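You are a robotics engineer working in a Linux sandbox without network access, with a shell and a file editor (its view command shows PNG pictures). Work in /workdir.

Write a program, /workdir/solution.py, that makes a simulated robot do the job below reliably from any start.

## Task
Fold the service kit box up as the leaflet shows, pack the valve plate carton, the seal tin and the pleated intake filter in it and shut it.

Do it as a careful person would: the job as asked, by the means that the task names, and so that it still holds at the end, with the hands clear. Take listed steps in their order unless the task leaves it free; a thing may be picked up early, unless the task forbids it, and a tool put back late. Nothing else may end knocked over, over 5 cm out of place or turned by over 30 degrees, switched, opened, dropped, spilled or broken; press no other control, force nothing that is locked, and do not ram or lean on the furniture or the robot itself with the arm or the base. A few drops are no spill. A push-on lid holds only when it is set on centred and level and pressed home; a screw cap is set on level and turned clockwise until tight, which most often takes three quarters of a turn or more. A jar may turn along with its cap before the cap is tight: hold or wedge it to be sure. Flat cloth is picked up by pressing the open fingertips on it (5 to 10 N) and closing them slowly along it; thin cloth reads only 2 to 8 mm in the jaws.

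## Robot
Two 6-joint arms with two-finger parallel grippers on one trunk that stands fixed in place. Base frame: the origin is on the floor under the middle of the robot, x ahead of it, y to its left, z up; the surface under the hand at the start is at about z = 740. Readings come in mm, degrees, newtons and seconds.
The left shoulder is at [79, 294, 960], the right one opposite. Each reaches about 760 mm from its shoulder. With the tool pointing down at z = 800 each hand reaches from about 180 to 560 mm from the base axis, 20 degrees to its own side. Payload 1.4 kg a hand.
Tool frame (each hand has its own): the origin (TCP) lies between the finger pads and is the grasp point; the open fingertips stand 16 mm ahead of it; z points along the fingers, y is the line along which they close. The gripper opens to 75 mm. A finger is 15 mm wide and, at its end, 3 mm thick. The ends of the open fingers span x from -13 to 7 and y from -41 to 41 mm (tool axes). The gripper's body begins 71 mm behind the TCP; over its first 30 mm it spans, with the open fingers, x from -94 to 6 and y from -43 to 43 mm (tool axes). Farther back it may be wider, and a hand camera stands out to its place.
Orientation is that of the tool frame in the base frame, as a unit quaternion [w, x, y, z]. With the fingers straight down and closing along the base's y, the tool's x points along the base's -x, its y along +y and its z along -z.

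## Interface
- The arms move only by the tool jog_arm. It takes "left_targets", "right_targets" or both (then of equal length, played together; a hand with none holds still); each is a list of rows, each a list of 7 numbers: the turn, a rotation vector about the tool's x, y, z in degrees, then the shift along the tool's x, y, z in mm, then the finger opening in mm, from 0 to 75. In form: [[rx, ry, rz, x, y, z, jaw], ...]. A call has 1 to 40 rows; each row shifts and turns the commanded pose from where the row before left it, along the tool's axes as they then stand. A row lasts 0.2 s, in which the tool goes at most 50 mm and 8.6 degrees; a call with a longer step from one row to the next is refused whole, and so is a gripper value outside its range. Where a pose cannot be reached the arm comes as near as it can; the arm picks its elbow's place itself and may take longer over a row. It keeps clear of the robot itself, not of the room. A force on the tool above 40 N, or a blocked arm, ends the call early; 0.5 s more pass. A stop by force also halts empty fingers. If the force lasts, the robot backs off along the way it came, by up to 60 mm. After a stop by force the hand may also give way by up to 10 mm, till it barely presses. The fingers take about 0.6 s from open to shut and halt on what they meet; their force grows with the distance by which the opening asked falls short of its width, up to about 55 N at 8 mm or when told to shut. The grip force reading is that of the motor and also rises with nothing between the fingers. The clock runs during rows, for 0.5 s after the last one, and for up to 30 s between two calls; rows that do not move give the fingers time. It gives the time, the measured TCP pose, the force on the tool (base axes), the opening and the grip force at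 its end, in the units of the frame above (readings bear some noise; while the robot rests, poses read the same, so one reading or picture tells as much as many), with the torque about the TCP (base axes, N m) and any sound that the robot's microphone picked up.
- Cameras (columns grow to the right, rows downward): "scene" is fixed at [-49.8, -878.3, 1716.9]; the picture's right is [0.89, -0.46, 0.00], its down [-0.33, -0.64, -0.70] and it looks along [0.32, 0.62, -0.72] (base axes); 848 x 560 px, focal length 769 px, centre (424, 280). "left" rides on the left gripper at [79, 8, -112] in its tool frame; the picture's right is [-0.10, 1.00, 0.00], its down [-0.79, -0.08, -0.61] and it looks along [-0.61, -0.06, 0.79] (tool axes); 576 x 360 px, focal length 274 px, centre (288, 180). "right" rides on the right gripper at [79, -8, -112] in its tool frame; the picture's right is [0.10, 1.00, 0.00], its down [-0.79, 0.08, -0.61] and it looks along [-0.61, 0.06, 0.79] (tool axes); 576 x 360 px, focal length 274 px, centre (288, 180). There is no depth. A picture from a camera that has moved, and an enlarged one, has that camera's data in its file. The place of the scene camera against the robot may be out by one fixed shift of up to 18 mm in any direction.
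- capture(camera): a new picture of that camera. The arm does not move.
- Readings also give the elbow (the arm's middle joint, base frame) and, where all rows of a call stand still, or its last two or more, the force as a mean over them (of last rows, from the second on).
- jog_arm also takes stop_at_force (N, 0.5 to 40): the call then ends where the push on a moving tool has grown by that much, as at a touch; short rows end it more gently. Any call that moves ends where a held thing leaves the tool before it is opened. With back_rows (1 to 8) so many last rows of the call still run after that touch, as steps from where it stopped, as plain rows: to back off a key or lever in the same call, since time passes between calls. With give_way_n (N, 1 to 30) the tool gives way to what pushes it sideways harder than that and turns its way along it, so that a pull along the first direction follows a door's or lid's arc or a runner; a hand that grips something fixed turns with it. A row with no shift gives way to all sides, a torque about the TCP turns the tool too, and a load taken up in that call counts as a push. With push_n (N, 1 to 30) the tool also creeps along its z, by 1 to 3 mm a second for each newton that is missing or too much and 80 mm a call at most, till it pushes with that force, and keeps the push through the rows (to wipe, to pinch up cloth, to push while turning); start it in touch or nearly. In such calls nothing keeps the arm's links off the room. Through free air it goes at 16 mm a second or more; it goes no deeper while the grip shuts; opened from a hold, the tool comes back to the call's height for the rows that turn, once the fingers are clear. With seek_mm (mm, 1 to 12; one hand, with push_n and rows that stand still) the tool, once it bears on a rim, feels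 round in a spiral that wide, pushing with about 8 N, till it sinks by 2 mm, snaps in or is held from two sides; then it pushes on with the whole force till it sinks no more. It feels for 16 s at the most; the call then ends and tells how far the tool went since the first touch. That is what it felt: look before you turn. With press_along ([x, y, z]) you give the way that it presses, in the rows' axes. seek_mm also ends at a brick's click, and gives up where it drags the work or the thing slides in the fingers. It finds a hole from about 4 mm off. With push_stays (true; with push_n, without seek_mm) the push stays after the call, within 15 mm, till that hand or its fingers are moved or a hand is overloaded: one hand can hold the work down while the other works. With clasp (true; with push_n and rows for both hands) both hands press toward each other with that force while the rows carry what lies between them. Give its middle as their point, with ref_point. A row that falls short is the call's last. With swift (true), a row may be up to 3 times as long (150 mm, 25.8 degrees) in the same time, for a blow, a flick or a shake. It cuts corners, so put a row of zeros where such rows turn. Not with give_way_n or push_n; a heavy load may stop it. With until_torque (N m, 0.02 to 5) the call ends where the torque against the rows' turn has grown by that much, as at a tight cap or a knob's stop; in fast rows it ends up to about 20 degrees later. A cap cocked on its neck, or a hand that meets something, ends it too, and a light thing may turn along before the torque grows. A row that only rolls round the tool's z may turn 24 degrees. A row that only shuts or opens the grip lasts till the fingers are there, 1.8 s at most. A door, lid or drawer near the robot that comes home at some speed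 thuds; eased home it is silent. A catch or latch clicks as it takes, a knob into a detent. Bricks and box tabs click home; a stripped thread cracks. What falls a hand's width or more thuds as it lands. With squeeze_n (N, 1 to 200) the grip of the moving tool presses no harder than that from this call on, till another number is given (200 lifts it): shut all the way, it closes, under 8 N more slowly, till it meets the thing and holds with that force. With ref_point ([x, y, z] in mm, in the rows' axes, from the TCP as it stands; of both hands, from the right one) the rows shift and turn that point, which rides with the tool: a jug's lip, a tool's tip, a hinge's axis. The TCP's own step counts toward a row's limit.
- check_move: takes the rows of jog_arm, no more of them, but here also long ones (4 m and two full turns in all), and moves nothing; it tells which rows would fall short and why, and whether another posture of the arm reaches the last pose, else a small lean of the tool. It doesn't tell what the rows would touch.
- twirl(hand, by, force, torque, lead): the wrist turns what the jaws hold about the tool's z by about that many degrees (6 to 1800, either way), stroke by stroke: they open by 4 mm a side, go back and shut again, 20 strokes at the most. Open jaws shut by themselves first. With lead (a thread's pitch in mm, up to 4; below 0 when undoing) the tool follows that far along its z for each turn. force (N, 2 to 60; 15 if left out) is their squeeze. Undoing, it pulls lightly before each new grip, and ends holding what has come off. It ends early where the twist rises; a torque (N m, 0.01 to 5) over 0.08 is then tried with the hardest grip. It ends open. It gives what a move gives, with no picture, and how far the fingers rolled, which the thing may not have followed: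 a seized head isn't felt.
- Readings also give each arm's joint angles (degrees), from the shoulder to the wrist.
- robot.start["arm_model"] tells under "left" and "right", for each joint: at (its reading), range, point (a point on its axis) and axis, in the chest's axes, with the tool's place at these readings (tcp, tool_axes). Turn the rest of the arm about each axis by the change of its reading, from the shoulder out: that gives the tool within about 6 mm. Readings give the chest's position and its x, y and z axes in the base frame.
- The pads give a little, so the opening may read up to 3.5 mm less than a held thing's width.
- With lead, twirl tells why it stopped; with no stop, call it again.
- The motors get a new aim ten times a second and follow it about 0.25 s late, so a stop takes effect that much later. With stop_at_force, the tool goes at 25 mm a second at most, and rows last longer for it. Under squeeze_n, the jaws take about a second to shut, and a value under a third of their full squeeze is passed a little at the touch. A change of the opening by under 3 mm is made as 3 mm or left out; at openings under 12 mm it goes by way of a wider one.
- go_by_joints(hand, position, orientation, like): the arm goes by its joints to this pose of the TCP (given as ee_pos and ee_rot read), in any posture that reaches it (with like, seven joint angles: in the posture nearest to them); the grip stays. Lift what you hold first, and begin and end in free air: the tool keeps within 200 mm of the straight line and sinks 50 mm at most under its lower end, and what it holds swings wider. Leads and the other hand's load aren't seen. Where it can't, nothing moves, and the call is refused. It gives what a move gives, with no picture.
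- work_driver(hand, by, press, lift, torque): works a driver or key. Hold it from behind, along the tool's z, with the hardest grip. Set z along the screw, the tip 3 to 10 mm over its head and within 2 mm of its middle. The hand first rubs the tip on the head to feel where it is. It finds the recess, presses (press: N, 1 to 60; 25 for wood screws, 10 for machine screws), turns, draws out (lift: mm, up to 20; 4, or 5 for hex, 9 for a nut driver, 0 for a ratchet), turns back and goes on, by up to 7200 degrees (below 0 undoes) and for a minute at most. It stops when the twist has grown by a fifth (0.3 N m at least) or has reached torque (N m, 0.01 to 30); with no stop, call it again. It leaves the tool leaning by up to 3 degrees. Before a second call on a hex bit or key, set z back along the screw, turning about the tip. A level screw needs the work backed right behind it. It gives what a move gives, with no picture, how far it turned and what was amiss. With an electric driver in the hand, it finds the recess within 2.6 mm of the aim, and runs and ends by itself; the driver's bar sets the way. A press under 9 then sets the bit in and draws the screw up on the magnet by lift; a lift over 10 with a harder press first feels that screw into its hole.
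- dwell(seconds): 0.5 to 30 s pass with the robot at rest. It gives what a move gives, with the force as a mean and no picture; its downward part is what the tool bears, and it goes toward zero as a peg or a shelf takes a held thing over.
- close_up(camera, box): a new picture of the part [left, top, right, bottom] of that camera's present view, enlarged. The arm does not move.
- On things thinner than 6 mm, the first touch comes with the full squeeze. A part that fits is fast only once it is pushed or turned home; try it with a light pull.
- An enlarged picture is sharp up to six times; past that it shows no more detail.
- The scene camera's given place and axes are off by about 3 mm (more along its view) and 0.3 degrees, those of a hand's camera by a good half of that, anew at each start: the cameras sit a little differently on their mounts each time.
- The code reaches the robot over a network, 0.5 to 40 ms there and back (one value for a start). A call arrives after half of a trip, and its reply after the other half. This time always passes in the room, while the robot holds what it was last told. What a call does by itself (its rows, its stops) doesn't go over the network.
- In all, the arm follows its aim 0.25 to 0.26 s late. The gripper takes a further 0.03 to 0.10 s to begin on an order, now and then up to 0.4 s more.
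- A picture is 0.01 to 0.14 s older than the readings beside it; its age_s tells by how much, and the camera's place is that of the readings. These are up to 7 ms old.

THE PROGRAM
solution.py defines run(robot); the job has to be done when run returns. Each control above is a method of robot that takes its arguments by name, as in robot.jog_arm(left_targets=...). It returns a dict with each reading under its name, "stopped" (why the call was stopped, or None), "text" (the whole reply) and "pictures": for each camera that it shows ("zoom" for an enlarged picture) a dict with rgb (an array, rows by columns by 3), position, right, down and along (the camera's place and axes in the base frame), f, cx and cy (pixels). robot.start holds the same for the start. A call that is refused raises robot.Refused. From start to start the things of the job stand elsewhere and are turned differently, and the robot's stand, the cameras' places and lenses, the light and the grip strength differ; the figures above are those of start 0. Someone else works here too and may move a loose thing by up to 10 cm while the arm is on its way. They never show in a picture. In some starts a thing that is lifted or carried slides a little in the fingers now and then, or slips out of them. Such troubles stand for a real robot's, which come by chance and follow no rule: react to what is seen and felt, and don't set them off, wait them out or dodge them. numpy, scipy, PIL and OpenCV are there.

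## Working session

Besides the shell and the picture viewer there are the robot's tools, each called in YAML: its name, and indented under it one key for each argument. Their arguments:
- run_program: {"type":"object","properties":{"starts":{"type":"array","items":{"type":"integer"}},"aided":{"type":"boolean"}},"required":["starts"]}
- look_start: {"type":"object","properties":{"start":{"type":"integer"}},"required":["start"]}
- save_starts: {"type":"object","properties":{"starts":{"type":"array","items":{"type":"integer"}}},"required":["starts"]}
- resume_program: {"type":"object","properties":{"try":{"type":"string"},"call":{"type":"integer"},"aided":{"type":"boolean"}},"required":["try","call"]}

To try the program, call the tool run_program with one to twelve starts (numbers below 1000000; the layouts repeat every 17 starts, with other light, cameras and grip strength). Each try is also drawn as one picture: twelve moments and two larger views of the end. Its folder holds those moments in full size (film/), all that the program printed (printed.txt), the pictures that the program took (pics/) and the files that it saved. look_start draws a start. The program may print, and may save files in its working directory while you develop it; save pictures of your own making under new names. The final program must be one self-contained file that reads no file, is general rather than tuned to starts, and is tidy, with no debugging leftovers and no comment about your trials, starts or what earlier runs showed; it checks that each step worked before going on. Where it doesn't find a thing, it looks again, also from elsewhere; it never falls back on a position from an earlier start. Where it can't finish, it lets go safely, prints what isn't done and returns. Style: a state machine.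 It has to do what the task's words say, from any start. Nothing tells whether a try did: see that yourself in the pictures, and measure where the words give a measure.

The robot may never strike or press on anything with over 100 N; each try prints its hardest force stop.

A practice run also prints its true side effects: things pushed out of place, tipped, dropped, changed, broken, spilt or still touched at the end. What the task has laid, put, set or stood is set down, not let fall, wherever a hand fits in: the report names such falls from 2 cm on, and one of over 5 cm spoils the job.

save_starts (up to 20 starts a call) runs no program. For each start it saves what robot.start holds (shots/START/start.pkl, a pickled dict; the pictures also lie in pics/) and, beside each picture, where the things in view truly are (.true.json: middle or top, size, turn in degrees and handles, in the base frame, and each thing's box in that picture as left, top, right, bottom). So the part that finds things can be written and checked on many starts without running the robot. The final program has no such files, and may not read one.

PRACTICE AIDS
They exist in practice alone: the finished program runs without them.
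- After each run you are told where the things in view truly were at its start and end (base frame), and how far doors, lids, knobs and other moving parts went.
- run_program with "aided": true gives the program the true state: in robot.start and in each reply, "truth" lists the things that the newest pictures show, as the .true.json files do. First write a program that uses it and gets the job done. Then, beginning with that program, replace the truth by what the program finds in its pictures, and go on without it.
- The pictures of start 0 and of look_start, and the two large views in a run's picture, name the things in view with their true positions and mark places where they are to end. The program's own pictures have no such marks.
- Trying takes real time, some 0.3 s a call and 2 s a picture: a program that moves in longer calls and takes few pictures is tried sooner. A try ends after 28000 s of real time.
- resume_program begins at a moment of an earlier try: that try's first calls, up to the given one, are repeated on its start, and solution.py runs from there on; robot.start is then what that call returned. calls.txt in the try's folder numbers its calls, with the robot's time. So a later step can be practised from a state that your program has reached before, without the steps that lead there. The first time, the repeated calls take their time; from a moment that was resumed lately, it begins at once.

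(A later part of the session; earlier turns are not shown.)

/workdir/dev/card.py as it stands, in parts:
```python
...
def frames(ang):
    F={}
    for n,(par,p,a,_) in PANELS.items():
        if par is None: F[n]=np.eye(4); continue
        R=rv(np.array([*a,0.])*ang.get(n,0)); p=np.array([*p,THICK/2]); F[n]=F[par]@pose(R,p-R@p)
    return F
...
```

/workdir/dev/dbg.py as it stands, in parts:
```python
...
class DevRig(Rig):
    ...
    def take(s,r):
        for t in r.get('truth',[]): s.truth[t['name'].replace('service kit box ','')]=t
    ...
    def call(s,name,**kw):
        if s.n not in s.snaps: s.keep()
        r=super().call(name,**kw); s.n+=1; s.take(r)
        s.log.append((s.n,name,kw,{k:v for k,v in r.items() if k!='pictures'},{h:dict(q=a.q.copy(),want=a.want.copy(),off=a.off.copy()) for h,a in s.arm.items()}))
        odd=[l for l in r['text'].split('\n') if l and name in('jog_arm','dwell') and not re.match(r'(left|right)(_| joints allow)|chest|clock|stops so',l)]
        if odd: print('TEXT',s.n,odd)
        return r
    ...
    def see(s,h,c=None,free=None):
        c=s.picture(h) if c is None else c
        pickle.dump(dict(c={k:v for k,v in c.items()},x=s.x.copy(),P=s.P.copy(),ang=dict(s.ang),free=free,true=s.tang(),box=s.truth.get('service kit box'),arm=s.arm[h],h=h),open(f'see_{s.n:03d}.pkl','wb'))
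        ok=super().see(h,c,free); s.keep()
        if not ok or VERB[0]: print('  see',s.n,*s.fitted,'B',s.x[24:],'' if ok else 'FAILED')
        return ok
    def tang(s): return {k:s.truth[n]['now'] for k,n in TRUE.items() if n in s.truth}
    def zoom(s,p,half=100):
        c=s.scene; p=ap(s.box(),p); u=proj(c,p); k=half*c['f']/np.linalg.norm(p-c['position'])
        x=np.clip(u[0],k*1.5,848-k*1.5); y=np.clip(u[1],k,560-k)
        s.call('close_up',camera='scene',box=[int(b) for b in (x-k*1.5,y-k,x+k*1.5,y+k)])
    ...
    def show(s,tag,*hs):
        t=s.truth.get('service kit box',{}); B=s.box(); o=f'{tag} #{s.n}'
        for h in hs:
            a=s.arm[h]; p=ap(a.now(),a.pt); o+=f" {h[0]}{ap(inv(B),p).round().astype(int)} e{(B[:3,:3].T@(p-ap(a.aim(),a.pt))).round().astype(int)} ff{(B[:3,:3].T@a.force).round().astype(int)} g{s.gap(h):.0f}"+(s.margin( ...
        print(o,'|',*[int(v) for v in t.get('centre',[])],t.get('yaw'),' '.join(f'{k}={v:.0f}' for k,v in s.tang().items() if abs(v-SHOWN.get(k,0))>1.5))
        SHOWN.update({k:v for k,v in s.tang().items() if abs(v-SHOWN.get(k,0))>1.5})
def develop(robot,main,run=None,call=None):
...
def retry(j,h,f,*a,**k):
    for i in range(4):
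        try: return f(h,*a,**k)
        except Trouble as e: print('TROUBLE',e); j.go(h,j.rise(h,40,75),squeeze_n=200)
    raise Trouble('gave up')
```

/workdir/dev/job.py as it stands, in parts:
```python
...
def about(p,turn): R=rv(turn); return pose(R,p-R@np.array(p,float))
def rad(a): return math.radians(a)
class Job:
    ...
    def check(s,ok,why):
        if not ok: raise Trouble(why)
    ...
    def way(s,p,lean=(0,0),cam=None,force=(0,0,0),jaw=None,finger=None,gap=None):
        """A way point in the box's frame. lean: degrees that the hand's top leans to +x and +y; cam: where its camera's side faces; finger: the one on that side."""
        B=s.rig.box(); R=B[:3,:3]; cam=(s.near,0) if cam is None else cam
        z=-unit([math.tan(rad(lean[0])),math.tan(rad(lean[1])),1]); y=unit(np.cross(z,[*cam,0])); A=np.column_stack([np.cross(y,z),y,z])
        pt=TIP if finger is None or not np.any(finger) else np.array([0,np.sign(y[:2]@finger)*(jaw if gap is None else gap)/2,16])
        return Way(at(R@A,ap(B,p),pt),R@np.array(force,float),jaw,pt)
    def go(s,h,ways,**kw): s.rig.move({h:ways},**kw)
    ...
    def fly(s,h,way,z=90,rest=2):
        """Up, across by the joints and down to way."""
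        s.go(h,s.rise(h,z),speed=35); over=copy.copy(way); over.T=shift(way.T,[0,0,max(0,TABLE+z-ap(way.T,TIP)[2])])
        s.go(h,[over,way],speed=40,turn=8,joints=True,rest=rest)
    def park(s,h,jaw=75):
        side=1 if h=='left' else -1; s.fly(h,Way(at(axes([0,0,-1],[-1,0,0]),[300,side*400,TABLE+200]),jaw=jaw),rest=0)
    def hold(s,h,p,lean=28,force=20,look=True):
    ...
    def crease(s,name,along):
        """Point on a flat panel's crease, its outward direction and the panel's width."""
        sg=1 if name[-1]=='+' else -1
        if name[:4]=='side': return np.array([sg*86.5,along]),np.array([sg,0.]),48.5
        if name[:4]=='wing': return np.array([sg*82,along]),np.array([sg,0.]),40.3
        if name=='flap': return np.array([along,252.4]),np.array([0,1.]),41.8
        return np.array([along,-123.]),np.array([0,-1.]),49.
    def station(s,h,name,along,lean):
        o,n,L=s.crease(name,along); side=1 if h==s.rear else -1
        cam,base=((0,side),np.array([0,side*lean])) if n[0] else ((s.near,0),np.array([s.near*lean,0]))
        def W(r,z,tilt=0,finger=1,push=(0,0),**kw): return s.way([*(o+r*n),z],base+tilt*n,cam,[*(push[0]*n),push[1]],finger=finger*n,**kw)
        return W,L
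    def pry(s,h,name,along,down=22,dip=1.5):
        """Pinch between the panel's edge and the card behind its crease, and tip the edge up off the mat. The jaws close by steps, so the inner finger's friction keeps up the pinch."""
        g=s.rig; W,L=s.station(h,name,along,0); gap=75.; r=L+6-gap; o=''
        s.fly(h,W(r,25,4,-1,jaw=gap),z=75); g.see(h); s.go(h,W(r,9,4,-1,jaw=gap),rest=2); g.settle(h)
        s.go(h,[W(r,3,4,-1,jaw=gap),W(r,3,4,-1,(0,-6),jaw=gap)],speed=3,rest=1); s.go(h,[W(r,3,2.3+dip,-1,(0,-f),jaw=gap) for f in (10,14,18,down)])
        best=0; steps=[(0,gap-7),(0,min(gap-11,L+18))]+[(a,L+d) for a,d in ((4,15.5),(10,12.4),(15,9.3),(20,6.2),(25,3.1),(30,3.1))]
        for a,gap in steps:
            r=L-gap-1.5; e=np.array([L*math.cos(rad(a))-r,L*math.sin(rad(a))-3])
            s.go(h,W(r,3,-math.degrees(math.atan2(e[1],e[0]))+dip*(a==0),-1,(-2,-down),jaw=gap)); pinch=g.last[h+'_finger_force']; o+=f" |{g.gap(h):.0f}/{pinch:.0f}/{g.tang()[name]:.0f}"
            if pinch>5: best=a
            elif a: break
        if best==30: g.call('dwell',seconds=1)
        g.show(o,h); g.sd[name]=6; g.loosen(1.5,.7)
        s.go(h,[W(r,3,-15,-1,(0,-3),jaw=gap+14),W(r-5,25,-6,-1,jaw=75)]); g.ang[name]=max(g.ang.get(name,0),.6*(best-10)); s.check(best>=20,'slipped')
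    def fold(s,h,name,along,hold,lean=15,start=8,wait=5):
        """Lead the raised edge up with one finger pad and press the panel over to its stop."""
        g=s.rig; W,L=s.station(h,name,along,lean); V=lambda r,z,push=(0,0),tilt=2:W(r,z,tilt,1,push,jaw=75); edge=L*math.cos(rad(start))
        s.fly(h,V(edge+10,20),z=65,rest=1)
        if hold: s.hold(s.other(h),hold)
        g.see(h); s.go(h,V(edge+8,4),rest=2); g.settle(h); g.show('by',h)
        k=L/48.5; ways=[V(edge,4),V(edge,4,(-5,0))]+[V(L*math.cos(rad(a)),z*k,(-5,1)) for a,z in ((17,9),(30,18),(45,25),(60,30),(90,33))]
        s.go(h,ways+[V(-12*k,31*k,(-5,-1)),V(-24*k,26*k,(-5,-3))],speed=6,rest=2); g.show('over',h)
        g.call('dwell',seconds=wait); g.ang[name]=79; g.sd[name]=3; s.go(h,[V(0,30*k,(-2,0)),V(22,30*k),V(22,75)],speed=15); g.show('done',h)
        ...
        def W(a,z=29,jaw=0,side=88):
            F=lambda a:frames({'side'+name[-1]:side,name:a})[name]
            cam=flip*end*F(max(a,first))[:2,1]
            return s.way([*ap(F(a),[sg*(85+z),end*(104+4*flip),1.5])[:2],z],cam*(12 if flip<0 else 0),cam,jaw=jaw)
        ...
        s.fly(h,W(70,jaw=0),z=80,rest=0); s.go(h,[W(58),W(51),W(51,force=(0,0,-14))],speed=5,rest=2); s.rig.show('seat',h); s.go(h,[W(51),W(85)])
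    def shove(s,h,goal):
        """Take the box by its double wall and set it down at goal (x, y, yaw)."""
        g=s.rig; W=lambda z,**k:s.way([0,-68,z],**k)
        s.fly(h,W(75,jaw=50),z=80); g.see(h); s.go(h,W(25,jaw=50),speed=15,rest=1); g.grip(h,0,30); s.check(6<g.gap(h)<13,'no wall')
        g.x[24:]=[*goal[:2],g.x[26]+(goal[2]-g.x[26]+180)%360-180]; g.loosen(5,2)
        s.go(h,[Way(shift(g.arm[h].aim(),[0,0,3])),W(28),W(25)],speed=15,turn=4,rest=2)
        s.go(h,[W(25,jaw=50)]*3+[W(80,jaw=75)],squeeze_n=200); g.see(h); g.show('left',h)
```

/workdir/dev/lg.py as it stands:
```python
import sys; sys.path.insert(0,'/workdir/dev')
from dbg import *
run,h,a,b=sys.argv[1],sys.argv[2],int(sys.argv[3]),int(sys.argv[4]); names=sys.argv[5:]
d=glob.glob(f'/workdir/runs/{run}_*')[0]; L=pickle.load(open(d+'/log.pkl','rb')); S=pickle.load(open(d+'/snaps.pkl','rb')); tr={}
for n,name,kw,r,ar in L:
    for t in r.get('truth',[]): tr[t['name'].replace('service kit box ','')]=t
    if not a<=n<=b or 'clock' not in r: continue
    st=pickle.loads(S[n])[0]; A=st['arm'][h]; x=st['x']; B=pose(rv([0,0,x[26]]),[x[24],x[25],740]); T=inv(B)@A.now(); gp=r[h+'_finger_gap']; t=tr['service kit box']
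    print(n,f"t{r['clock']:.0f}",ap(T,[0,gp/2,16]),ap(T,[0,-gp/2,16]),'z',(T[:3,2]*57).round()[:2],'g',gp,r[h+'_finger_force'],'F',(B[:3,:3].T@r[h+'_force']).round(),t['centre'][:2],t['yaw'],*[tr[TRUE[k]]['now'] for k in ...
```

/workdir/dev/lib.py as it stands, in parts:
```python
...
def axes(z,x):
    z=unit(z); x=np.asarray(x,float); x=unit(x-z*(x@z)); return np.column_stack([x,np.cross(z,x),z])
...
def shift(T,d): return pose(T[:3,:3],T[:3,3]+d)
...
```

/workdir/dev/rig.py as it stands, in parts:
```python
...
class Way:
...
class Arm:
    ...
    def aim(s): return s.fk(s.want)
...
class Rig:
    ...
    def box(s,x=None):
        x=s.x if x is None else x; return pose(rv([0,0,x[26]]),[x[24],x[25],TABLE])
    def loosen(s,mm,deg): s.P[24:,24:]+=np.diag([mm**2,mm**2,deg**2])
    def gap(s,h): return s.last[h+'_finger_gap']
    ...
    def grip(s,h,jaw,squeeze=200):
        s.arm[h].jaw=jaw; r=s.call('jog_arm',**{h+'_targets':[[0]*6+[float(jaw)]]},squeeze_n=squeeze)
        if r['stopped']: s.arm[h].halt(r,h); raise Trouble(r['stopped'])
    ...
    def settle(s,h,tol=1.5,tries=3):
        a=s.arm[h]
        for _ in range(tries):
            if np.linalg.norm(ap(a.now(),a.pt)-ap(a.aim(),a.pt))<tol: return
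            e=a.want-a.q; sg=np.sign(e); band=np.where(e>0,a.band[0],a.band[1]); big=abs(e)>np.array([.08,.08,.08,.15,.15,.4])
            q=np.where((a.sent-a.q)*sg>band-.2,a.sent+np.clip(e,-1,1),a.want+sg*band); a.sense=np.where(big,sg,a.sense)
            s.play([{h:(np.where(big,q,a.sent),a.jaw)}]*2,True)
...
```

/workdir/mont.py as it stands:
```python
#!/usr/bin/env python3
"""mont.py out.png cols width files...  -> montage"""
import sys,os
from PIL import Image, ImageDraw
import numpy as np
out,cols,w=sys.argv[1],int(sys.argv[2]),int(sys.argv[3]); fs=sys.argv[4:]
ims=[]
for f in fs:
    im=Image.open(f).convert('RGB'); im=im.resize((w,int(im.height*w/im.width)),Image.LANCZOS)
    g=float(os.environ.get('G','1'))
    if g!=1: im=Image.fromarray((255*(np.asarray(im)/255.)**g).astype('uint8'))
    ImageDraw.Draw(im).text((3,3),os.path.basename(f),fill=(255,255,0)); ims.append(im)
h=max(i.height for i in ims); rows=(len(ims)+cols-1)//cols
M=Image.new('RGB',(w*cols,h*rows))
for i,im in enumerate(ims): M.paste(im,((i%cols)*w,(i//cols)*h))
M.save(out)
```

```bash
cd /workdir; mkdir -p bak; cp dev/job.py bak/job_054.py; python - <<'E'
import re
s=open('dev/job.py').read()
a=s.index('    def pry('); b=s.index('    def fold(')
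s=s[:a]+'''    def pry(s,h,name,along,down=17):
        """Pinch between the panel's edge and the card behind its crease, and tip the edge up off the mat."""
        g=s.rig; W,L=s.station(h,name,along,0); r=L+6-75; o=''
        s.fly(h,W(r,25,4,-1,jaw=75),z=75); g.see(h); s.go(h,W(r,9,4,-1,jaw=75),rest=2); g.settle(h)
        s.go(h,[W(r,3,4,-1,jaw=75),W(r,3,4,-1,(0,-5),jaw=75)],speed=3,rest=1); s.go(h,W(r,3,4,-1,(0,-10),jaw=75)); s.go(h,W(r,3,4,-1,(-4,-down),jaw=75))
        g.grip(h,0,10); r=L-g.gap(h); best=-1
        for a in (0,0,5,10,15,20,25):
            if g.gap(h)<L-4: break
            best=a; s.go(h,W(r,3,3-.87*a,-1,(-4,-down),jaw=0,gap=g.gap(h))); o+=f" |{g.gap(h):.0f}/{g.last[h+'_finger_force']:.0f}/{g.tang()[name]:.0f}"
        g.call('dwell',seconds=1); held=best==25 and g.gap(h)>L-4
        g.show(o,h); g.sd[name]=6; g.loosen(1.5,.7)
        s.go(h,W(r-5,25,-6,-1,jaw=75),squeeze_n=200); g.ang[name]=max(g.ang.get(name,0),.6*(best-12)); s.check(held,'slipped')
'''+s[b:]
a=s.index('    def shove(')
s=s[:a]+'''    def take(s,h):
        """Grip the box by its double wall."""
        g=s.rig; s.fly(h,s.way([0,-68,75],jaw=50),z=s.top()); g.see(h); s.go(h,s.way([0,-68,25],jaw=50),speed=15,rest=1); g.grip(h,0,30); s.check(6<g.gap(h)<13,'no wall'); g.grip(h,0,200)
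    def carry(s,h,goal,press=0):
        """Slide the gripped box to goal (x, y, yaw)."""
        g=s.rig; g.x[24:]=[*goal[:2],g.x[26]+(goal[2]-g.x[26]+180)%360-180]; g.loosen(5,2)
        s.go(h,[Way(shift(g.arm[h].aim(),[0,0,3])),s.way([0,-68,28]),s.way([0,-68,25]),s.way([0,-68,25],force=(0,0,-press))],speed=15,turn=4,rest=2); g.show('there',h)
    def leave(s,h):
        s.go(h,[s.way([0,-68,25])]+[s.way([0,-68,25],jaw=50)]*3+[s.way([0,-68,80],jaw=75)]); s.rig.see(h); s.rig.show('left',h)
    def top(s):
        """A height that clears the box."""
        F=frames(s.rig.ang); return 30+max(ap(F[n],SAMPLES[n][0])[:,2].max() for n in F)
    def tip(s,h,angle=82):
        """Tip the box over backwards, so that the table bends the back wall up."""
        g=s.rig; s.take(h); B=g.box(); W=lambda a:Way(B@about([0,71.6,1.5],[-a,0,0])@inv(B)@s.way([0,-68,25]).T)
        s.go(h,[W(a) for a in np.linspace(0,angle,7)[1:]],speed=18,turn=6,rest=2); g.show('tipped',h); g.zoom([0,100,80],220); g.call('dwell',seconds=6)
        g.ang['back']=.65*(angle-10); g.sd.update(back=6,lid=4); g.loosen(4,2); s.go(h,[W(a) for a in np.linspace(angle,0,7)[1:]],speed=18,turn=6,rest=1); s.leave(h)
    def astride(s,name,p,tilt,cam,ang={},back=0,jaw=0):
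        """Fingertips on both faces of a lid panel at its point p, coming from the lid's far end, when the creases stand at ang."""
        z=np.array([-math.sin(rad(tilt)),-math.cos(rad(tilt)),0])
        return Way(s.rig.box()@frames({**s.rig.ang,**ang})[name]@at(axes(z,[cam,0,0]),[*p,1.5]-back*z),jaw=jaw)
    def wing(s,h,sg):
        """Take a wing of the raised lid and turn it in about its crease."""
        g=s.rig; name='wing'+'+-'[sg<0]; W=lambda a,back=0,jaw=0:s.astride(name,(sg*109,214),sg*8,-sg,{name:a},back,jaw)
        s.fly(h,W(0,60,60),z=s.top()); g.see(h); g.show('by',h); s.go(h,W(0,jaw=60),speed=15,rest=1)
        g.grip(h,0,25); g.show('grip',h); s.check(0.5<g.gap(h)<9,'no wing')
        s.go(h,[W(a) for a in np.linspace(0,138,9)[1:]],turn=8,rest=2); g.show('over',h); g.zoom([0,120,80],170)
        g.call('dwell',seconds=4); g.ang[name]=78; g.sd[name]=3
        s.go(h,[W(a) for a in (120,100,82)]+[W(82,jaw=30)]*3+[W(82,70,30)],turn=8,speed=20,squeeze_n=200); g.show('done',h)
    def flap(s,h):
        """Take the flap and turn it in; the box rocks on its back crease meanwhile."""
        g=s.rig; W=lambda a,slope,back=0,jaw=0:s.astride('flap',(s.near*25,268),s.near*25,s.near,{'flap':a,'back':slope},back,jaw); up=g.ang['back']
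        s.fly(h,W(0,up,60,60),z=s.top()); g.see(h); up=g.ang['back']; g.show('by',h); s.go(h,W(0,up,jaw=60),speed=15,rest=1)
        g.grip(h,0,25); g.show('grip',h); s.check(0.5<g.gap(h)<9,'no flap'); g.grip(h,0,200)
        s.go(h,[W(138*t,up+(8-up)*t) for t in np.linspace(0,1,9)[1:]],speed=15,turn=6,rest=2); g.show('over',h); g.zoom([0,100,80],220)
        g.call('dwell',seconds=4); g.ang['flap']=78; g.sd['flap']=4; g.loosen(8,4)
        s.go(h,[W(138-58*t,8+(up-8)*t) for t in np.linspace(0,1,5)[1:]]+[W(80,up,jaw=40)]*3+[W(80,up,55,40)],speed=15,turn=6); g.show('done',h)
'''
open('dev/job.py','w').write(s)
E
cat > solution.py <<'E'
import sys; sys.path.insert(0,'/workdir/dev')
from dbg import *
def run(robot): develop(robot,main,'053',242)
def main(j,g):
    VERB[0]=True; g.sd.update({'bear+':3,'bear-':3})
    j.take('left'); j.carry('left',(375,-30,175)); j.leave('left'); j.park('left')
    j.tip('right'); j.park('right')
    j.take('left'); j.carry('left',(380,85,157),15)
    j.wing('right',1); j.wing('right',-1); j.park('right')
    j.carry('left',(390,-10,180)); j.leave('left'); j.park('left')
    j.flap('right'); g.zoom([0,60,80],200)
E
python dev/dry.py 6
```

```text
   !! 265 {'left limit': (4, array([36., 43., 51., 84., 88., 34.]))}
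dry time 126 calls 301
```

resume_program:
  try: "053_start6"
  call: 242
  aided: true

```text
start 6: the program ran to its end; ended at 438 s after 34 calls; force stops 0; side effects: kit box front is still touched; kit box inner is still touched; picture: runs/055_start6/film.png
truly, at the start (base frame, mm): service kit box middle [384.0, -87.0, 741.0], turned 168.0 degrees; valve plate carton middle [414.0, -471.0, 749.0], turned 103.0 degrees; service kit box inside top [383.0, -89.0, 743.0], turned 168.0 degrees; seal tin middle [338.0, 272.0, 750.0], turned 96.0 degrees; pleated intake filter middle [457.0, 211.0, 751.0], turned 125.0 degrees; service kit box lid middle [345.0, -270.0, 741.0], turned to 0.0 degrees (shut 90.0, open 0.0); service kit box back wall middle [364.0, -181.0, 741.0], turned to -0.0 degrees (shut 90.0, open 0.0); service kit box right front ear middle [295.0, 31.0, 741.0], turned to -0.0 degrees (shut 90.0, open 0.0); service kit box right lid wing middle [247.0, -252.0, 741.0], turned to 0.0 degrees (shut 90.0, open 0.0); service kit box right back ear middle [256.0, -158.0, 741.0], turned to 0.0 degrees (shut 90.0, open 0.0); service kit box inner wall middle [414.0, 60.0, 741.0], turned to 0.0 degrees (shut 90.0, open 0.0); service kit box wall top middle [409.0, 33.0, 741.0], turned to -0.0 degrees (shut 90.0, open 0.0); service kit box lid flap middle [328.0, -354.0, 741.0], turned to 0.0 degrees (shut 90.0, open 0.0); service kit box left lid wing middle [443.0, -293.0, 741.0], turned to 0.0 degrees (shut 90.0, open 0.0); service kit box front wall middle [403.0, 7.0, 741.0], turned to -0.0 degrees (shut 90.0, open 0.0); service kit box left back ear middle [472.0, -203.0, 741.0], turned to 0.0 degrees (shut 90.0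, open 0.0)
truly, at the end (base frame, mm): service kit box middle [381.0, 80.0, 742.0], turned 157.0 degrees; valve plate carton middle [414.0, -471.0, 749.0], turned 103.0 degrees; service kit box inside top [380.0, 79.0, 743.0], turned 157.0 degrees; seal tin middle [338.0, 272.0, 750.0], turned 96.0 degrees; pleated intake filter middle [457.0, 211.0, 751.0], turned 125.0 degrees; service kit box wall top middle [408.0, 143.0, 790.0], turned to 79.7 degrees (shut 90.0, open 0.0); service kit box inner wall middle [407.0, 140.0, 767.0], turned to 100.8 degrees (shut 90.0, open 0.0); service kit box front wall middle [410.0, 146.0, 766.0], turned to 89.6 degrees (shut 90.0, open 0.0); service kit box right front ear middle [355.0, 166.0, 766.0], turned to 89.6 degrees (shut 90.0, open 0.0); service kit box left front ear middle [461.0, 120.0, 766.0], turned to 89.6 degrees (shut 90.0, open 0.0); service kit box right lid wing middle [224.0, -31.0, 813.0], turned to 0.7 degrees (shut 90.0, open 0.0); service kit box right side middle [301.0, 115.0, 766.0], turned to 88.8 degrees (shut 90.0, open 0.0); service kit box left side middle [461.0, 46.0, 766.0], turned to 88.8 degrees (shut 90.0, open 0.0); service kit box lid flap middle [293.0, -124.0, 871.0], turned to 0.2 degrees (shut 90.0, open 0.0); service kit box right back ear middle [297.0, 38.0, 767.0], turned to 81.3 degrees (shut 90.0, open 0.0); service kit box left back ear middle [408.0, -10.0, 767.0], turned to 81.3 degrees (shut 90.0, open 0.0)
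truly, parts that move: service kit box lid turns from 90 (shut) to 0 (open) degrees: 0 at the start, -0.1 to 50.7 on the way, 19.3 at the end; service kit box back wall turns from 90 (shut) to 0 (open) degrees: -0 at the start, -0 to 61.5 on the way, 25.5 at the end; service kit box right front ear turns from 90 (shut) to 0 (open) degrees: -0 at the start, -0 to 89.6 on the way, 89.6 at the end; service kit box right lid wing turns from 90 (shut) to 0 (open) degrees: 0 at the start, 0 to 0.8 on the way, 0.7 at the end; service kit box right back ear turns from 90 (shut) to 0 (open) degrees: 0 at the start, 0 to 87.1 on the way, 81.3 at the end; service kit box inner wall turns from 90 (shut) to 0 (open) degrees: 0 at the start, 0 to 102.6 on the way, 100.8 at the end; service kit box wall top turns from 90 (shut) to 0 (open) degrees: -0 at the start, -0 to 85.7 on the way, 79.7 at the end; service kit box lid flap turns from 90 (shut) to 0 (open) degrees: 0 at the start, 0 to 0.2 on the way, 0.2 at the end
  see 245 left 116 0.24 [-0.1 -0.  -0.2 -1.   0.9  1. ] {'bear+': 79, 'bear-': 78} B [373.   36.9 180.1] 
there #249 l[ -2 -66  24] e[-2  2 -1] ff[0 0 0] g9 | 383 -31 743 175.0 front=90 top=84 inner=96 side+=89 side-=89 fear+=90 fear-=90 bear+=78 bear-=77
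  see 251 left 148 0.22 [-0.   0.3 -0.4  1.3  2.5  1.5] {'bear+': 79, 'bear-': 76} B [378.3 -29.6 175.4] 
left #251 l[ -1 -65  81] e[-4  3  2] ff[0 0 0] g75 | 383 -31 742 175.0 
  see 256 right 90 0.1 [-0.5  0.5 -0.3 -0.5  4.9  1. ] {'bear+': 79, 'bear-': 76} B [380.6 -30.  175.8] 
tipped #260 r[  5  80 179] e[ 5  4 36] ff[0 0 0] g13 | 374 -108 848 177.0 back=24 lid=51 bear+=80 bear-=80 wing-=2
  see 265 right 73 0.19 [-0.1 -0.7  1.1  4.6  2.3  0.5] {'bear+': 79, 'bear-': 76, 'back': 38, 'lid': 0} B [380.7 -25.4 174.4] 
left #265 r[  1 -63  79] e[-1  0  0] ff[0 0 0] g75 | 385 -24 741 174.0 top=79 inner=100 back=26 lid=19 bear-=81
  see 270 left 99 0.39 [ 0.3  0.5 -0.3  3.4  0.1 -0.2] {'bear+': 79, 'bear-': 77, 'back': 39, 'lid': 2} B [382.3 -24.  174.6] 
there #274 l[ -1 -65  22] e[-1  3 -3] ff[  0   0 -15] g9 | 381 80 742 157.0 
TEXT 276 ["right hand out of reach, approached as far as the arm can: row 23 (row 23: the arm would meet the robot's body; short by 5.0 mm and 0.0 degrees)"]
TROUBLE right hand out of reach, approached as far as the arm can: row 23 (row 23: the arm would meet the robot's body; short by 5.0 mm and 0.0 degrees)
end #276 l[ -1 -65  22] e[-1  3 -3] ff[  0   0 -15] g9 r[115 228 135] e[0 0 0] ff[0 0 0] g59 | 381 80 742 157.0
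```

```bash
cd /workdir; ls runs/055_start6/pics | tail -12; python mont.py v/a.png 2 700 $(ls runs/055_start6/pics/*zoom*.png | tail -1) $(ls runs/055_start6/film/*.png | tail -1)
```

```text
301_left.json
301_left.png
307_left.json
307_left.png
313_right.json
313_right.png
318_zoom.json
318_zoom.png
323_right.json
323_right.png
328_left.json
328_left.png
```

View /workdir/v/a.png

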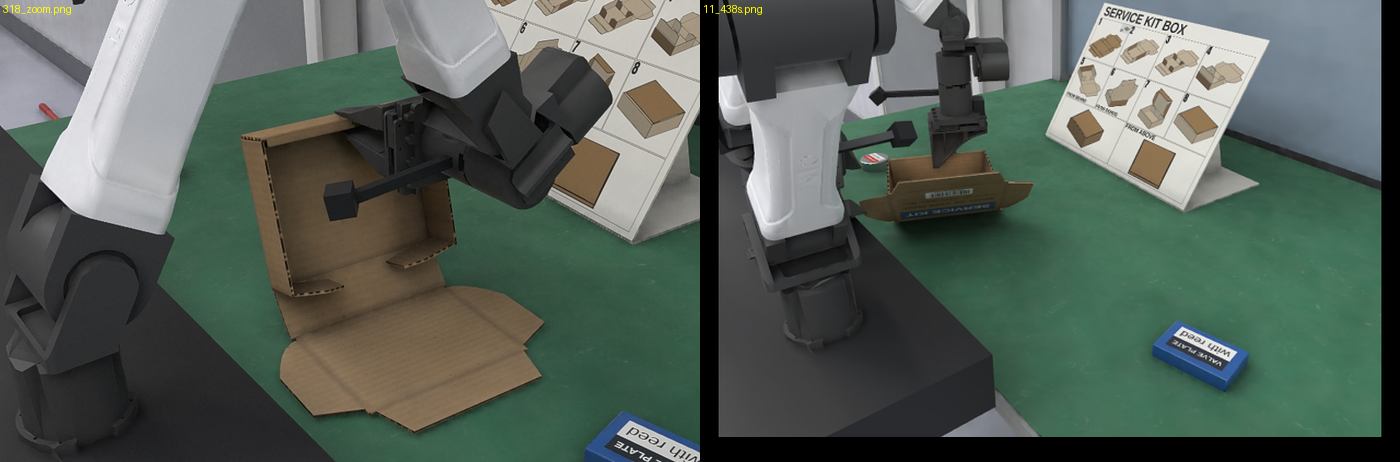

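```bash
cd /workdir; cp dev/job.py bak/job_055.py
python - <<'E'
s=open('dev/job.py').read()
a=s.index('    def pry('); b=s.index('    def fold(')
s=s[:a]+'''    def pry(s,h,name,along,down=25,squeeze=14):
        """Pinch between the panel's edge and the card behind its crease, and tip the edge up off the mat."""
        g=s.rig; W,L=s.station(h,name,along,0); r=L+6-75; o=''
        s.fly(h,W(r,25,4,-1,jaw=75),z=75); g.see(h); s.go(h,W(r,9,4,-1,jaw=75),rest=2); g.settle(h)
        s.go(h,[W(r,3,4,-1,jaw=75),W(r,3,4,-1,(0,-5),jaw=75)],speed=3,rest=1); s.go(h,W(r,3,4,-1,(0,-12),jaw=75)); s.go(h,W(r,3,4,-1,(-4,-down),jaw=75))
        g.grip(h,0,squeeze); best=-1
        for a in (0,5,10,15,20,25,30,35):
            if g.gap(h)<L-4: break
            best=a; gap=g.gap(h); c,n=L*math.cos(rad(a)),L*math.sin(rad(a)); r=min(0,c-math.sqrt(gap**2-n**2))
            s.go(h,W(r,3,-math.degrees(math.atan2(n-3,c-r)),-1,(-4,-down),jaw=0,gap=gap)); o+=f" |{g.gap(h):.0f}/{g.last[h+'_finger_force']:.0f}/{g.tang()[name]:.0f}"
        g.call('dwell',seconds=1); held=g.gap(h)>L-4
        g.show(o,h); g.sd[name]=6; g.loosen(1.5,.7); best-=0 if held else 5
        s.go(h,W(r-5,25,-6,-1,jaw=75),squeeze_n=200); g.ang[name]=max(g.ang.get(name,0),.6*(best-12)); s.check(best>=25,'slipped')
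'''+s[b:]
a=s.index('    def tip(')
s=s[:a]
s=s.replace("start=8,wait=5):","wait=5):").replace("edge=L*math.cos(rad(start))","edge=L*math.cos(rad(g.ang[name]))").replace("for a,z in ((17,9),(30,18),(45,25),(60,30),(90,33))]","for a,z in ((17,9),(30,18),(45,25),(60,30),(90,33)) if a>g.ang[name]]")
s=s.replace("[300,side*400,TABLE+200]","[290,side*380,TABLE+170]")
open('dev/job.py','w').write(s)
E
cat > solution.py <<'E'
import sys; sys.path.insert(0,'/workdir/dev')
from dbg import *
def run(robot): develop(robot,main,'053',242)
def main(j,g):
    g.sd.update({'bear+':3,'bear-':3})
    for name,al in (('wing+',200),('wing-',200),('flap',0)): retry(j,'right',j.pry,name,al)
    j.fold('right','wing+',212,(0,165),lean=22); j.fold('right','wing-',212,None,lean=22); j.fold('right','flap',0,None,lean=0)
    g.zoom([0,120,20],160)
E
python dev/dry.py 6
```

```text
dry time 115 calls 322
```

resume_program:
  try: "053_start6"
  call: 242
  aided: true

```text
start 6: the program ran to its end; ended at 530 s after 107 calls; force stops 2, the hardest at 40 N; side effects: kit box lid is still touched; kit box flap is still touched; picture: runs/056_start6/film.png
truly, at the start (base frame, mm): service kit box middle [384.0, -87.0, 741.0], turned 168.0 degrees; valve plate carton middle [414.0, -471.0, 749.0], turned 103.0 degrees; service kit box inside top [383.0, -89.0, 743.0], turned 168.0 degrees; seal tin middle [338.0, 272.0, 750.0], turned 96.0 degrees; pleated intake filter middle [457.0, 211.0, 751.0], turned 125.0 degrees; service kit box lid middle [345.0, -270.0, 741.0], turned to 0.0 degrees (shut 90.0, open 0.0); service kit box back wall middle [364.0, -181.0, 741.0], turned to -0.0 degrees (shut 90.0, open 0.0); service kit box right front ear middle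 [295.0, 31.0, 741.0], turned to -0.0 degrees (shut 90.0, open 0.0); service kit box right lid wing middle [247.0, -252.0, 741.0], turned to 0.0 degrees (shut 90.0, open 0.0); service kit box right back ear middle [256.0, -158.0, 741.0], turned to 0.0 degrees (shut 90.0, open 0.0); service kit box inner wall middle [414.0, 60.0, 741.0], turned to 0.0 degrees (shut 90.0, open 0.0); service kit box wall top middle [409.0, 33.0, 741.0], turned to -0.0 degrees (shut 90.0, open 0.0); service kit box lid flap middle [328.0, -354.0, 741.0], turned to 0.0 degrees (shut 90.0, open 0.0); service kit box left lid wing middle [443.0, -293.0, 741.0], turned to 0.0 degrees (shut 90.0, open 0.0); service kit box front wall middle [403.0, 7.0, 741.0], turned to -0.0 degrees (shut 90.0, open 0.0); service kit box left back ear middle [472.0, -203.0, 741.0], turned to 0.0 degrees (shut 90.0, open 0.0)
truly, at the end (base frame, mm): service kit box middle [373.0, 32.0, 742.0], turned 180.0 degrees; valve plate carton middle [414.0, -471.0, 749.0], turned 103.0 degrees; service kit box inside top [373.0, 30.0, 743.0], turned 180.0 degrees; seal tin middle [338.0, 272.0, 750.0], turned 96.0 degrees; pleated intake filter middle [457.0, 211.0, 751.0], turned 125.0 degrees; service kit box lid flap middle [371.0, -231.0, 758.0], turned to 58.2 degrees (shut 90.0, open 0.0); service kit box lid middle [372.0, -154.0, 741.0], turned to 0.1 degrees (shut 90.0, open 0.0); service kit box back wall middle [372.0, -64.0, 741.0], turned to -0.1 degrees (shut 90.0, open 0.0); service kit box right back ear middle [312.0, -42.0, 766.0], turned to 77.4 degrees (shut 90.0, open 0.0); service kit box left lid wing middle [461.0, -158.0, 758.0], turned to 65.5 degrees (shut 90.0, open 0.0); service kit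 box left back ear middle [433.0, -43.0, 766.0], turned to 76.7 degrees (shut 90.0, open 0.0); service kit box right lid wing middle [273.0, -157.0, 748.0], turned to 22.7 degrees (shut 90.0, open 0.0); service kit box right side middle [286.0, 32.0, 766.0], turned to 88.9 degrees (shut 90.0, open 0.0); service kit box left side middle [460.0, 31.0, 766.0], turned to 88.9 degrees (shut 90.0, open 0.0); service kit box inner wall middle [373.0, 97.0, 767.0], turned to 95.2 degrees (shut 90.0, open 0.0); service kit box wall top middle [373.0, 100.0, 790.0], turned to 83.9 degrees (shut 90.0, open 0.0)
truly, parts that move: service kit box lid turns from 90 (shut) to 0 (open) degrees: 0 at the start, 0 to 0.1 on the way, 0.1 at the end; service kit box back wall turns from 90 (shut) to 0 (open) degrees: -0 at the start, -0.2 to -0 on the way, -0.1 at the end; service kit box right front ear turns from 90 (shut) to 0 (open) degrees: -0 at the start, -0 to -0 on the way, -0 at the end; service kit box right lid wing turns from 90 (shut) to 0 (open) degrees: 0 at the start, 0 to 40.1 on the way, 22.7 at the end; service kit box right back ear turns from 90 (shut) to 0 (open) degrees: 0 at the start, 0 to 77.6 on the way, 77.4 at the end; service kit box inner wall turns from 90 (shut) to 0 (open) degrees: 0 at the start, 0 to 95.3 on the way, 95.2 at the end; service kit box wall top turns from 90 (shut) to 0 (open) degrees: -0 at the start, -0 to 83.9 on the way, 83.9 at the end; service kit box lid flap turns from 90 (shut) to 0 (open) degrees: 0 at the start, 0 to 58.2 on the way, 58.2 at the end
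TEXT 253 ['stopped in row 1 (right hand): the force on the tool passed its limit at 40 N (the readings are from after the stop); the commanded pose is now the measured one']
TROUBLE stopped in row 1 (right hand): the force on the tool passed its limit at 40 N (the readings are from after the stop); the commanded pose is now the measured one
 |60/15/0 |60/15/3 |60/14/8 |59/11/14 |59/9/19 |58/15/25 |58/11/30 |56/11/35 #271 r[ 60 201   3] e[-2  1  0] ff[ -4   0 -25] g56 | 372 34 742 180.0 front=89 top=84 inner=95 side+=89 side-=89 fear+=90 fear-=90 bear+=78 bear-=77 wing+=35
 |58/12/1 |58/11/5 |58/10/10 |58/8/15 |57/14/20 |57/11/25 |56/12/31 |53/9/36 #290 r[-60 195   0] e[ 4 -5 -3] ff[  4   0 -25] g53 | 373 34 742 180.0 wing+=14 wing-=36
TEXT 300 ['stopped in row 1 (right hand): the force on the tool passed its limit at 40 N (the readings are from after the stop); the commanded pose is now the measured one']
TROUBLE stopped in row 1 (right hand): the force on the tool passed its limit at 40 N (the readings are from after the stop); the commanded pose is now the measured one
 |70/10/0 |70/10/4 |69/16/9 |69/14/14 |68/10/20 |68/15/27 |67/10/32 |65/12/39 #319 r[  1 225   3] e[1 1 0] ff[  0  -4 -25] g65 | 373 32 742 180.0 flap=39 wing-=14
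by #333 r[128 214   3] e[-1  2 -1] ff[0 0 0] g75 | 373 32 742 180.0 flap=16
over #334 r[108 215  19] e[46  3 -2] ff[-5  0 -3] g75 | 373 32 742 180.0 wing+=40
done #336 r[100 211  72] e[-4 -1 -3] ff[0 0 0] g75 | 373 32 742 180.0 wing+=23
TEXT 338 ['the left forearm leant on something, up to 8 N']
by #340 r[-130  211    5] e[-1 -1  1] ff[0 0 0] g75 | 373 32 742 180.0 
over #341 r[-59 211  20] e[ 3 -1 -2] ff[ 5  0 -3] g75 | 373 32 742 180.0 wing-=145
done #343 r[-105  210   71] e[-1 -2 -4] ff[0 0 0] g75 | 373 32 742 180.0 wing-=65
by #348 r[ -1 300   4] e[-1 -1  0] ff[0 0 0] g75 | 373 32 742 180.0 
TEXT 349 ['right hand out of reach, approached as far as the arm can: row 12 (row 12: the arm would meet the other arm; short by 6.0 mm and 1.0 degrees)']
TROUBLE right hand out of reach, approached as far as the arm can: row 12 (row 12: the arm would meet the other arm; short by 6.0 mm and 1.0 degrees)
end #349 l[  7 164  -3] e[ 7 -1 -6] ff[  0   4 -20] g0 r[ -2 275  28] e[0 0 0] ff[0 0 0] g75 | 373 32 742 180.0 flap=58
```

```bash
cd /workdir; python dev/lg.py 056 right 333 343 wing+ wing-; ls runs/056_start6/film; python mont.py v/a.png 2 700 $(ls runs/056_start6/film/*.png | tail -4)
```

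```text
333 t491 [127.8 213.8   3. ] [ 52.9 214.1   5.9] z [ -2. -21.] g 75.0 0.1 F [ 1. -1. -4.] [373.0, 32.0] 180.0 13.9 14.0
334 t496 [107.9 214.6  19.4] [ 33.5 215.7  10.5] z [  6. -21.] g 75.0 0.2 F [16. -1.  5.] [373.0, 32.0] 180.0 40.0 14.0
335 t501 [107.7 214.7  19.5] [ 33.3 215.8  10.4] z [  6. -21.] g 75.0 0.0 F [16. -1.  5.] [373.0, 32.0] 180.0 40.1 14.0
336 t504 [100.  211.1  72.3] [ 25.1 211.2  76.6] z [ -3. -22.] g 75.0 0.0 F [-0.  2. -3.] [373.0, 32.0] 180.0 22.7 14.0
337 t504 [103.8 212.5  72.5] [ 28.9 212.7  75.6] z [ -2. -21.] g 75.0 0.0 F [-0.  1. -3.] [373.0, 32.0] 180.0 22.7 14.0
338 t506 [-55.8 213.6  22.3] [-130.8  213.6   19.8] z [  2. -21.] g 75.0 0.1 F [ 1. -1.  2.] [373.0, 32.0] 180.0 22.7 14.0
340 t508 [-54.7 211.8   7.2] [-129.6  211.4    4.8] z [  2. -22.] g 75.0 0.1 F [-1. -1.  2.] [373.0, 32.0] 180.0 22.7 14.0
341 t512 [ 16.1 211.5  23. ] [-58.8 211.2  19.6] z [  3. -22.] g 75.0 0.3 F [-8. -1.  1.] [373.0, 32.0] 180.0 22.7 144.6
342 t518 [ 57.4 221.3  25.6] [-16.2 223.1  11.1] z [ 10. -19.] g 75.0 0.0 F [-1.  1.  2.] [373.0, 32.0] 180.0 22.7 84.6
343 t520 [-29.7 210.5  72.9] [-104.7  210.4   70.6] z [  2. -22.] g 75.0 0.0 F [ 0. -1. -4.] [373.0, 32.0] 180.0 22.7 65.4
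00_372s.png
01_393s.png
02_393s.png
03_414s.png
04_436s.png
05_436s.png
06_463s.png
07_463s.png
08_488s.png
09_518s.png
10_518s.png
11_530s.png
```

View /workdir/v/a.png

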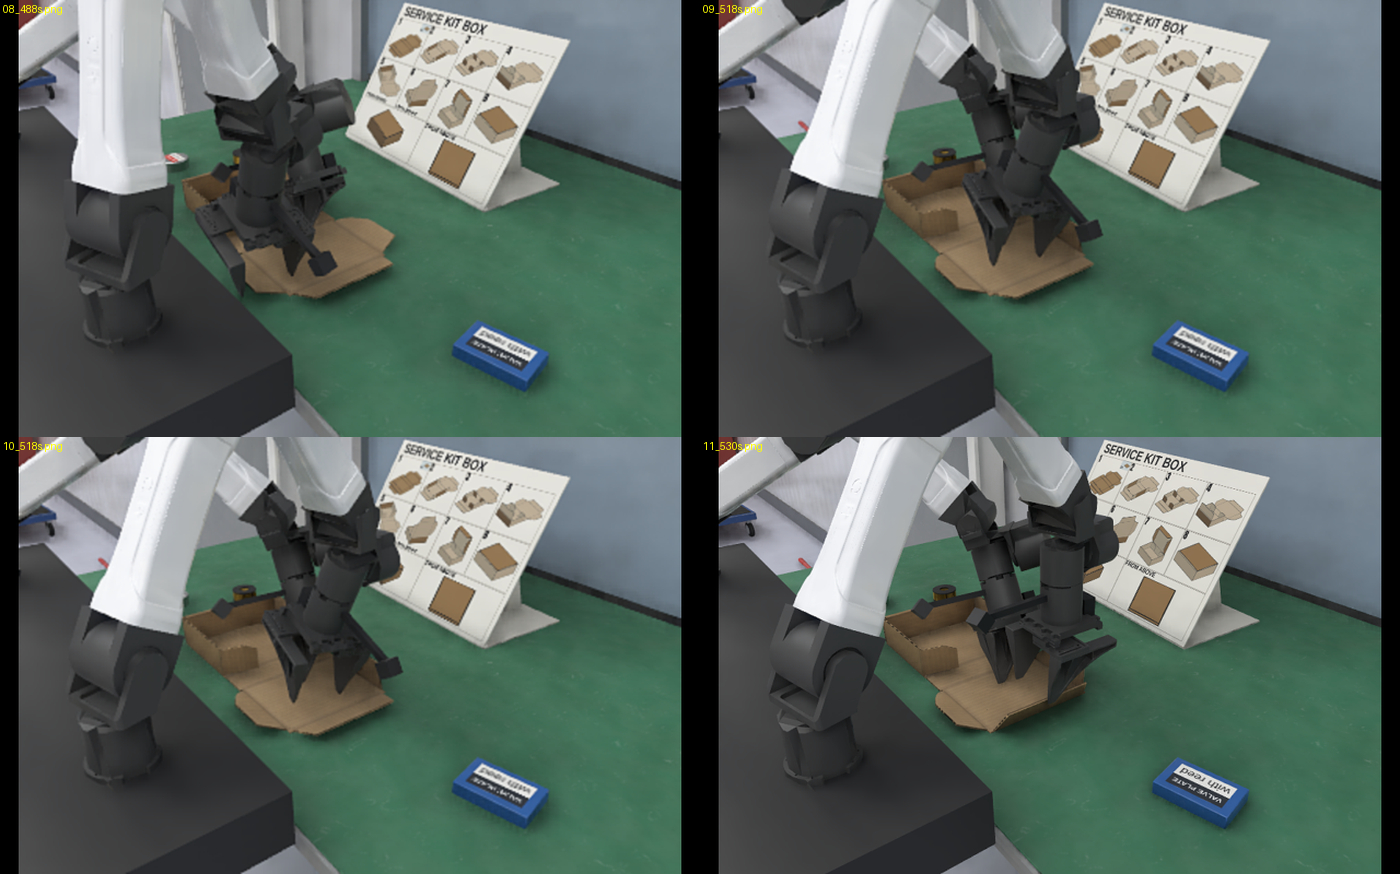

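```bash
cd /workdir; python dev/lg.py 056 right 250 272 wing+ | cut -c1-150;  python dev/lg.py 056 right 277 284 wing- | cut -c1-150; python dev/lg.py 056 right 297 313 flap | cut -c1-150
```

```text
250 t382 [130.7 200.3   0.8] [ 56.4 199.9   5.3] z [-3.  0.] g 74.4 0.0 F [-2. -1. 11.] [373.0, 34.0] 180.0 0.2
251 t383 [131.7 200.1   0.4] [ 57.5 199.8   4.7] z [-3. -0.] g 74.4 0.0 F [-0. -0. 17.] [373.0, 34.0] 180.0 0.2
252 t385 [132.3 201.2  -0.8] [ 58.  200.4   2.5] z [-2.  0.] g 74.4 0.0 F [-1.  0. 29.] [373.0, 34.0] 180.0 0.2
253 t386 [127.9 201.2   1.3] [ 61.4 200.5   4. ] z [-2.  0.] g 66.6 1.0 F [-1. -1.  3.] [373.0, 34.0] 180.0 0.2
254 t387 [128.8 197.1  37.7] [ 53.9 196.1  42.2] z [-3. -1.] g 75.0 0.0 F [-0.  2. -4.] [373.0, 34.0] 180.0 0.2
255 t388 [128.9 198.3  72.5] [ 54.  197.3  77. ] z [-3. -1.] g 75.0 0.0 F [ 0.  1. -3.] [373.0, 34.0] 180.0 0.2
256 t389 [131.9 202.1  17.9] [ 57.  202.2  22.4] z [-3.  0.] g 75.0 0.0 F [-1.  0.  2.] [373.0, 34.0] 180.0 0.2
258 t390 [129.1 199.7   3.7] [ 54.3 199.9   8.7] z [-4. -0.] g 75.0 0.1 F [-1.  0.  3.] [373.0, 34.0] 180.0 0.2
259 t392 [129.9 199.    0.5] [ 55.3 199.2   5.2] z [-4. -0.] g 74.7 0.0 F [-1. -0. 13.] [373.0, 34.0] 180.0 0.2
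260 t393 [130.5 199.2   0.1] [ 55.9 199.5   4.2] z [-3. -0.] g 74.7 0.0 F [-0.  1. 19.] [373.0, 34.0] 180.0 0.2
261 t394 [132.6 200.6  -1.2] [ 57.9 200.8   2.1] z [-3.  0.] g 74.7 0.0 F [-0.  0. 29.] [373.0, 34.0] 180.0 0.2
262 t400 [131.6 200.9  -1. ] [ 63.8 201.3   1.1] z [-2. -0.] g 67.8 8.7 F [ 1. -0. 29.] [372.0, 34.0] 180.0 0.2
263 t401 [121.6 199.9  -0.1] [ 61.6 199.9   2.1] z [-2.  0.] g 60.0 14.7 F [ 5. -1. 27.] [372.0, 34.0] 180.0 0.4
264 t402 [121.4 200.    1.5] [ 61.4 200.1   2.2] z [-1.  1.] g 60.0 14.8 F [ 8.  0. 26.] [372.0, 34.0] 180.0 2.7
265 t402 [120.7 200.2   5. ] [ 61.  200.2   2.2] z [3. 1.] g 59.7 13.9 F [ 8. -0. 25.] [372.0, 34.0] 180.0 8.0
266 t403 [119.9 200.1   9.1] [ 60.8 200.2   2.4] z [6. 1.] g 59.4 11.4 F [ 8.  1. 26.] [372.0, 34.0] 180.0 13.8
267 t404 [118.9 200.8  12.7] [ 60.6 200.8   2.7] z [10.  1.] g 59.1 9.2 F [ 7.  1. 28.] [372.0, 34.0] 180.0 19.2
268 t405 [117.6 200.7  16.2] [ 60.7 200.6   2.7] z [13.  1.] g 58.5 14.6 F [ 7.  1. 27.] [372.0, 34.0] 180.0 24.8
269 t406 [116.  201.   19.1] [ 60.4 200.9   2.8] z [16.  1.] g 57.9 10.8 F [ 8.  1. 27.] [372.0, 34.0] 180.0 29.6
270 t407 [113.6 200.9  22.5] [ 61.  200.8   3. ] z [20.  1.] g 56.1 10.6 F [ 7.  2. 28.] [372.0, 34.0] 180.0 35.3
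271 t409 [113.6 200.9  22.6] [ 61.  200.8   3.1] z [20.  1.] g 56.1 10.3 F [ 6.  1. 27.] [372.0, 34.0] 180.0 35.3
272 t410 [131.4 199.5  32.5] [ 56.8 199.6  24.5] z [ 6. -1.] g 75.0 0.0 F [-4. -2. -2.] [372.0, 34.0] 180.0 13.9
277 t416 [-54.1 199.1   8.6] [-128.9  198.6    3.7] z [ 4. -0.] g 75.0 0.0 F [-3. -3.  4.] [372.0, 34.0] 180.0 0.2
278 t417 [-54.4 198.5   7.2] [-129.   197.9    2.6] z [4. 0.] g 74.7 0.2 F [-3. -3. 10.] [372.0, 34.0] 180.0 0.2
279 t418 [-54.5 198.    6. ] [-128.8  197.4    1.4] z [ 4. -0.] g 74.4 0.0 F [-0. -3. 17.] [372.0, 34.0] 180.0 0.2
280 t419 [-50.9 198.1   2.4] [-125.1  197.6   -2.5] z [4. 0.] g 74.4 0.1 F [ 2. -1. 28.] [372.0, 34.0] 180.0 0.2
281 t425 [-63.  197.8   0.8] [-121.5  197.3   -2. ] z [3. 0.] g 58.5 12.7 F [ 1. -1. 28.] [373.0, 34.0] 180.0 0.4
282 t426 [-63.  197.7   1.5] [-121.4  197.3   -1. ] z [2. 0.] g 58.5 12.3 F [-6. -4. 22.] [373.0, 34.0] 180.0 1.0
283 t426 [-62.  195.3   1.7] [-120.2  194.7    1.7] z [ 0. -1.] g 58.2 11.1 F [-7. -1. 23.] [373.0, 34.0] 180.0 5.2
284 t427 [-61.1 195.4   1.5] [-118.9  194.8    4.5] z [-3. -1.] g 57.9 9.6 F [-5. -1. 24.] [373.0, 34.0] 180.0 10.1
297 t443 [  1.8 226.1   5.7] [  1.8 300.6   0.8] z [ 0. -4.] g 74.7 0.0 F [ 3. -1. 10.] [373.0, 34.0] 180.0 0.3
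298 t444 [  1.4 226.8   4.5] [  2.  301.4   0.1] z [ 0. -3.] g 74.7 0.0 F [ 3. -3. 17.] [373.0, 34.0] 180.0 0.3
299 t445 [  2.  226.4   1.4] [  2.6 301.1  -1. ] z [ 0. -2.] g 74.7 0.1 F [-1. -3. 29.] [373.0, 34.0] 180.0 0.3
300 t449 [  1.2 229.3   4.1] [  1.8 297.9   1.5] z [ 0. -2.] g 68.7 3.9 F [ 0. -0.  1.] [373.0, 33.0] 180.0 0.4
301 t450 [ -5.5 226.1  39.5] [ -5.  300.7  36.7] z [-1. -2.] g 74.7 0.0 F [ 0.  0. -2.] [373.0, 33.0] 180.0 0.4
302 t451 [ -3.5 226.9  74.2] [ -2.9 301.5  71.6] z [-1. -2.] g 74.7 0.0 F [ 0.  1. -3.] [373.0, 33.0] 180.0 0.4
303 t452 [  0.9 226.3  24.6] [  0.7 300.8  19.8] z [ 0. -4.] g 74.7 0.1 F [-0. -0.  3.] [373.0, 33.0] 180.0 0.4
305 t453 [ -0.9 225.3  10.7] [ -1.1 299.8   5.8] z [-0. -4.] g 74.7 0.1 F [ 0. -2.  2.] [373.0, 33.0] 180.0 0.4
306 t454 [  0.5 226.    8.2] [  0.5 300.5   3. ] z [ 0. -4.] g 74.7 0.1 F [ 6. -0.  2.] [373.0, 33.0] 180.0 0.4
307 t456 [  0.6 226.6   5.6] [  0.5 301.1   0.8] z [ 0. -4.] g 74.7 0.0 F [ 2.  0. 10.] [373.0, 33.0] 180.0 0.4
308 t456 [  0.6 227.5   4.1] [  0.5 301.8  -0.1] z [ 0. -3.] g 74.4 0.1 F [ 4. -1. 17.] [373.0, 33.0] 180.0 0.4
309 t458 [  0.8 227.    1.4] [  0.6 301.4  -1. ] z [ 0. -2.] g 74.4 0.2 F [ 2. -1. 28.] [373.0, 33.0] 180.0 0.4
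310 t463 [  0.9 228.7   1.2] [  0.7 300.   -1. ] z [ 0. -2.] g 71.4 8.9 F [ 0.  1. 28.] [373.0, 32.0] 180.0 0.4
311 t464 [  1.5 226.7   1.4] [  1.2 296.6  -0.6] z [ 0. -2.] g 69.9 9.9 F [-0.  5. 26.] [373.0, 32.0] 180.0 0.4
312 t465 [  1.2 226.6   1.5] [  0.9 296.5   1.7] z [1. 0.] g 69.9 9.6 F [ 0.  7. 26.] [373.0, 32.0] 180.0 3.5
313 t466 [  1.1 226.6   1.5] [  0.7 295.8   5.5] z [1. 3.] g 69.3 15.8 F [ 1.  7. 27.] [373.0, 32.0] 180.0 9.3
```

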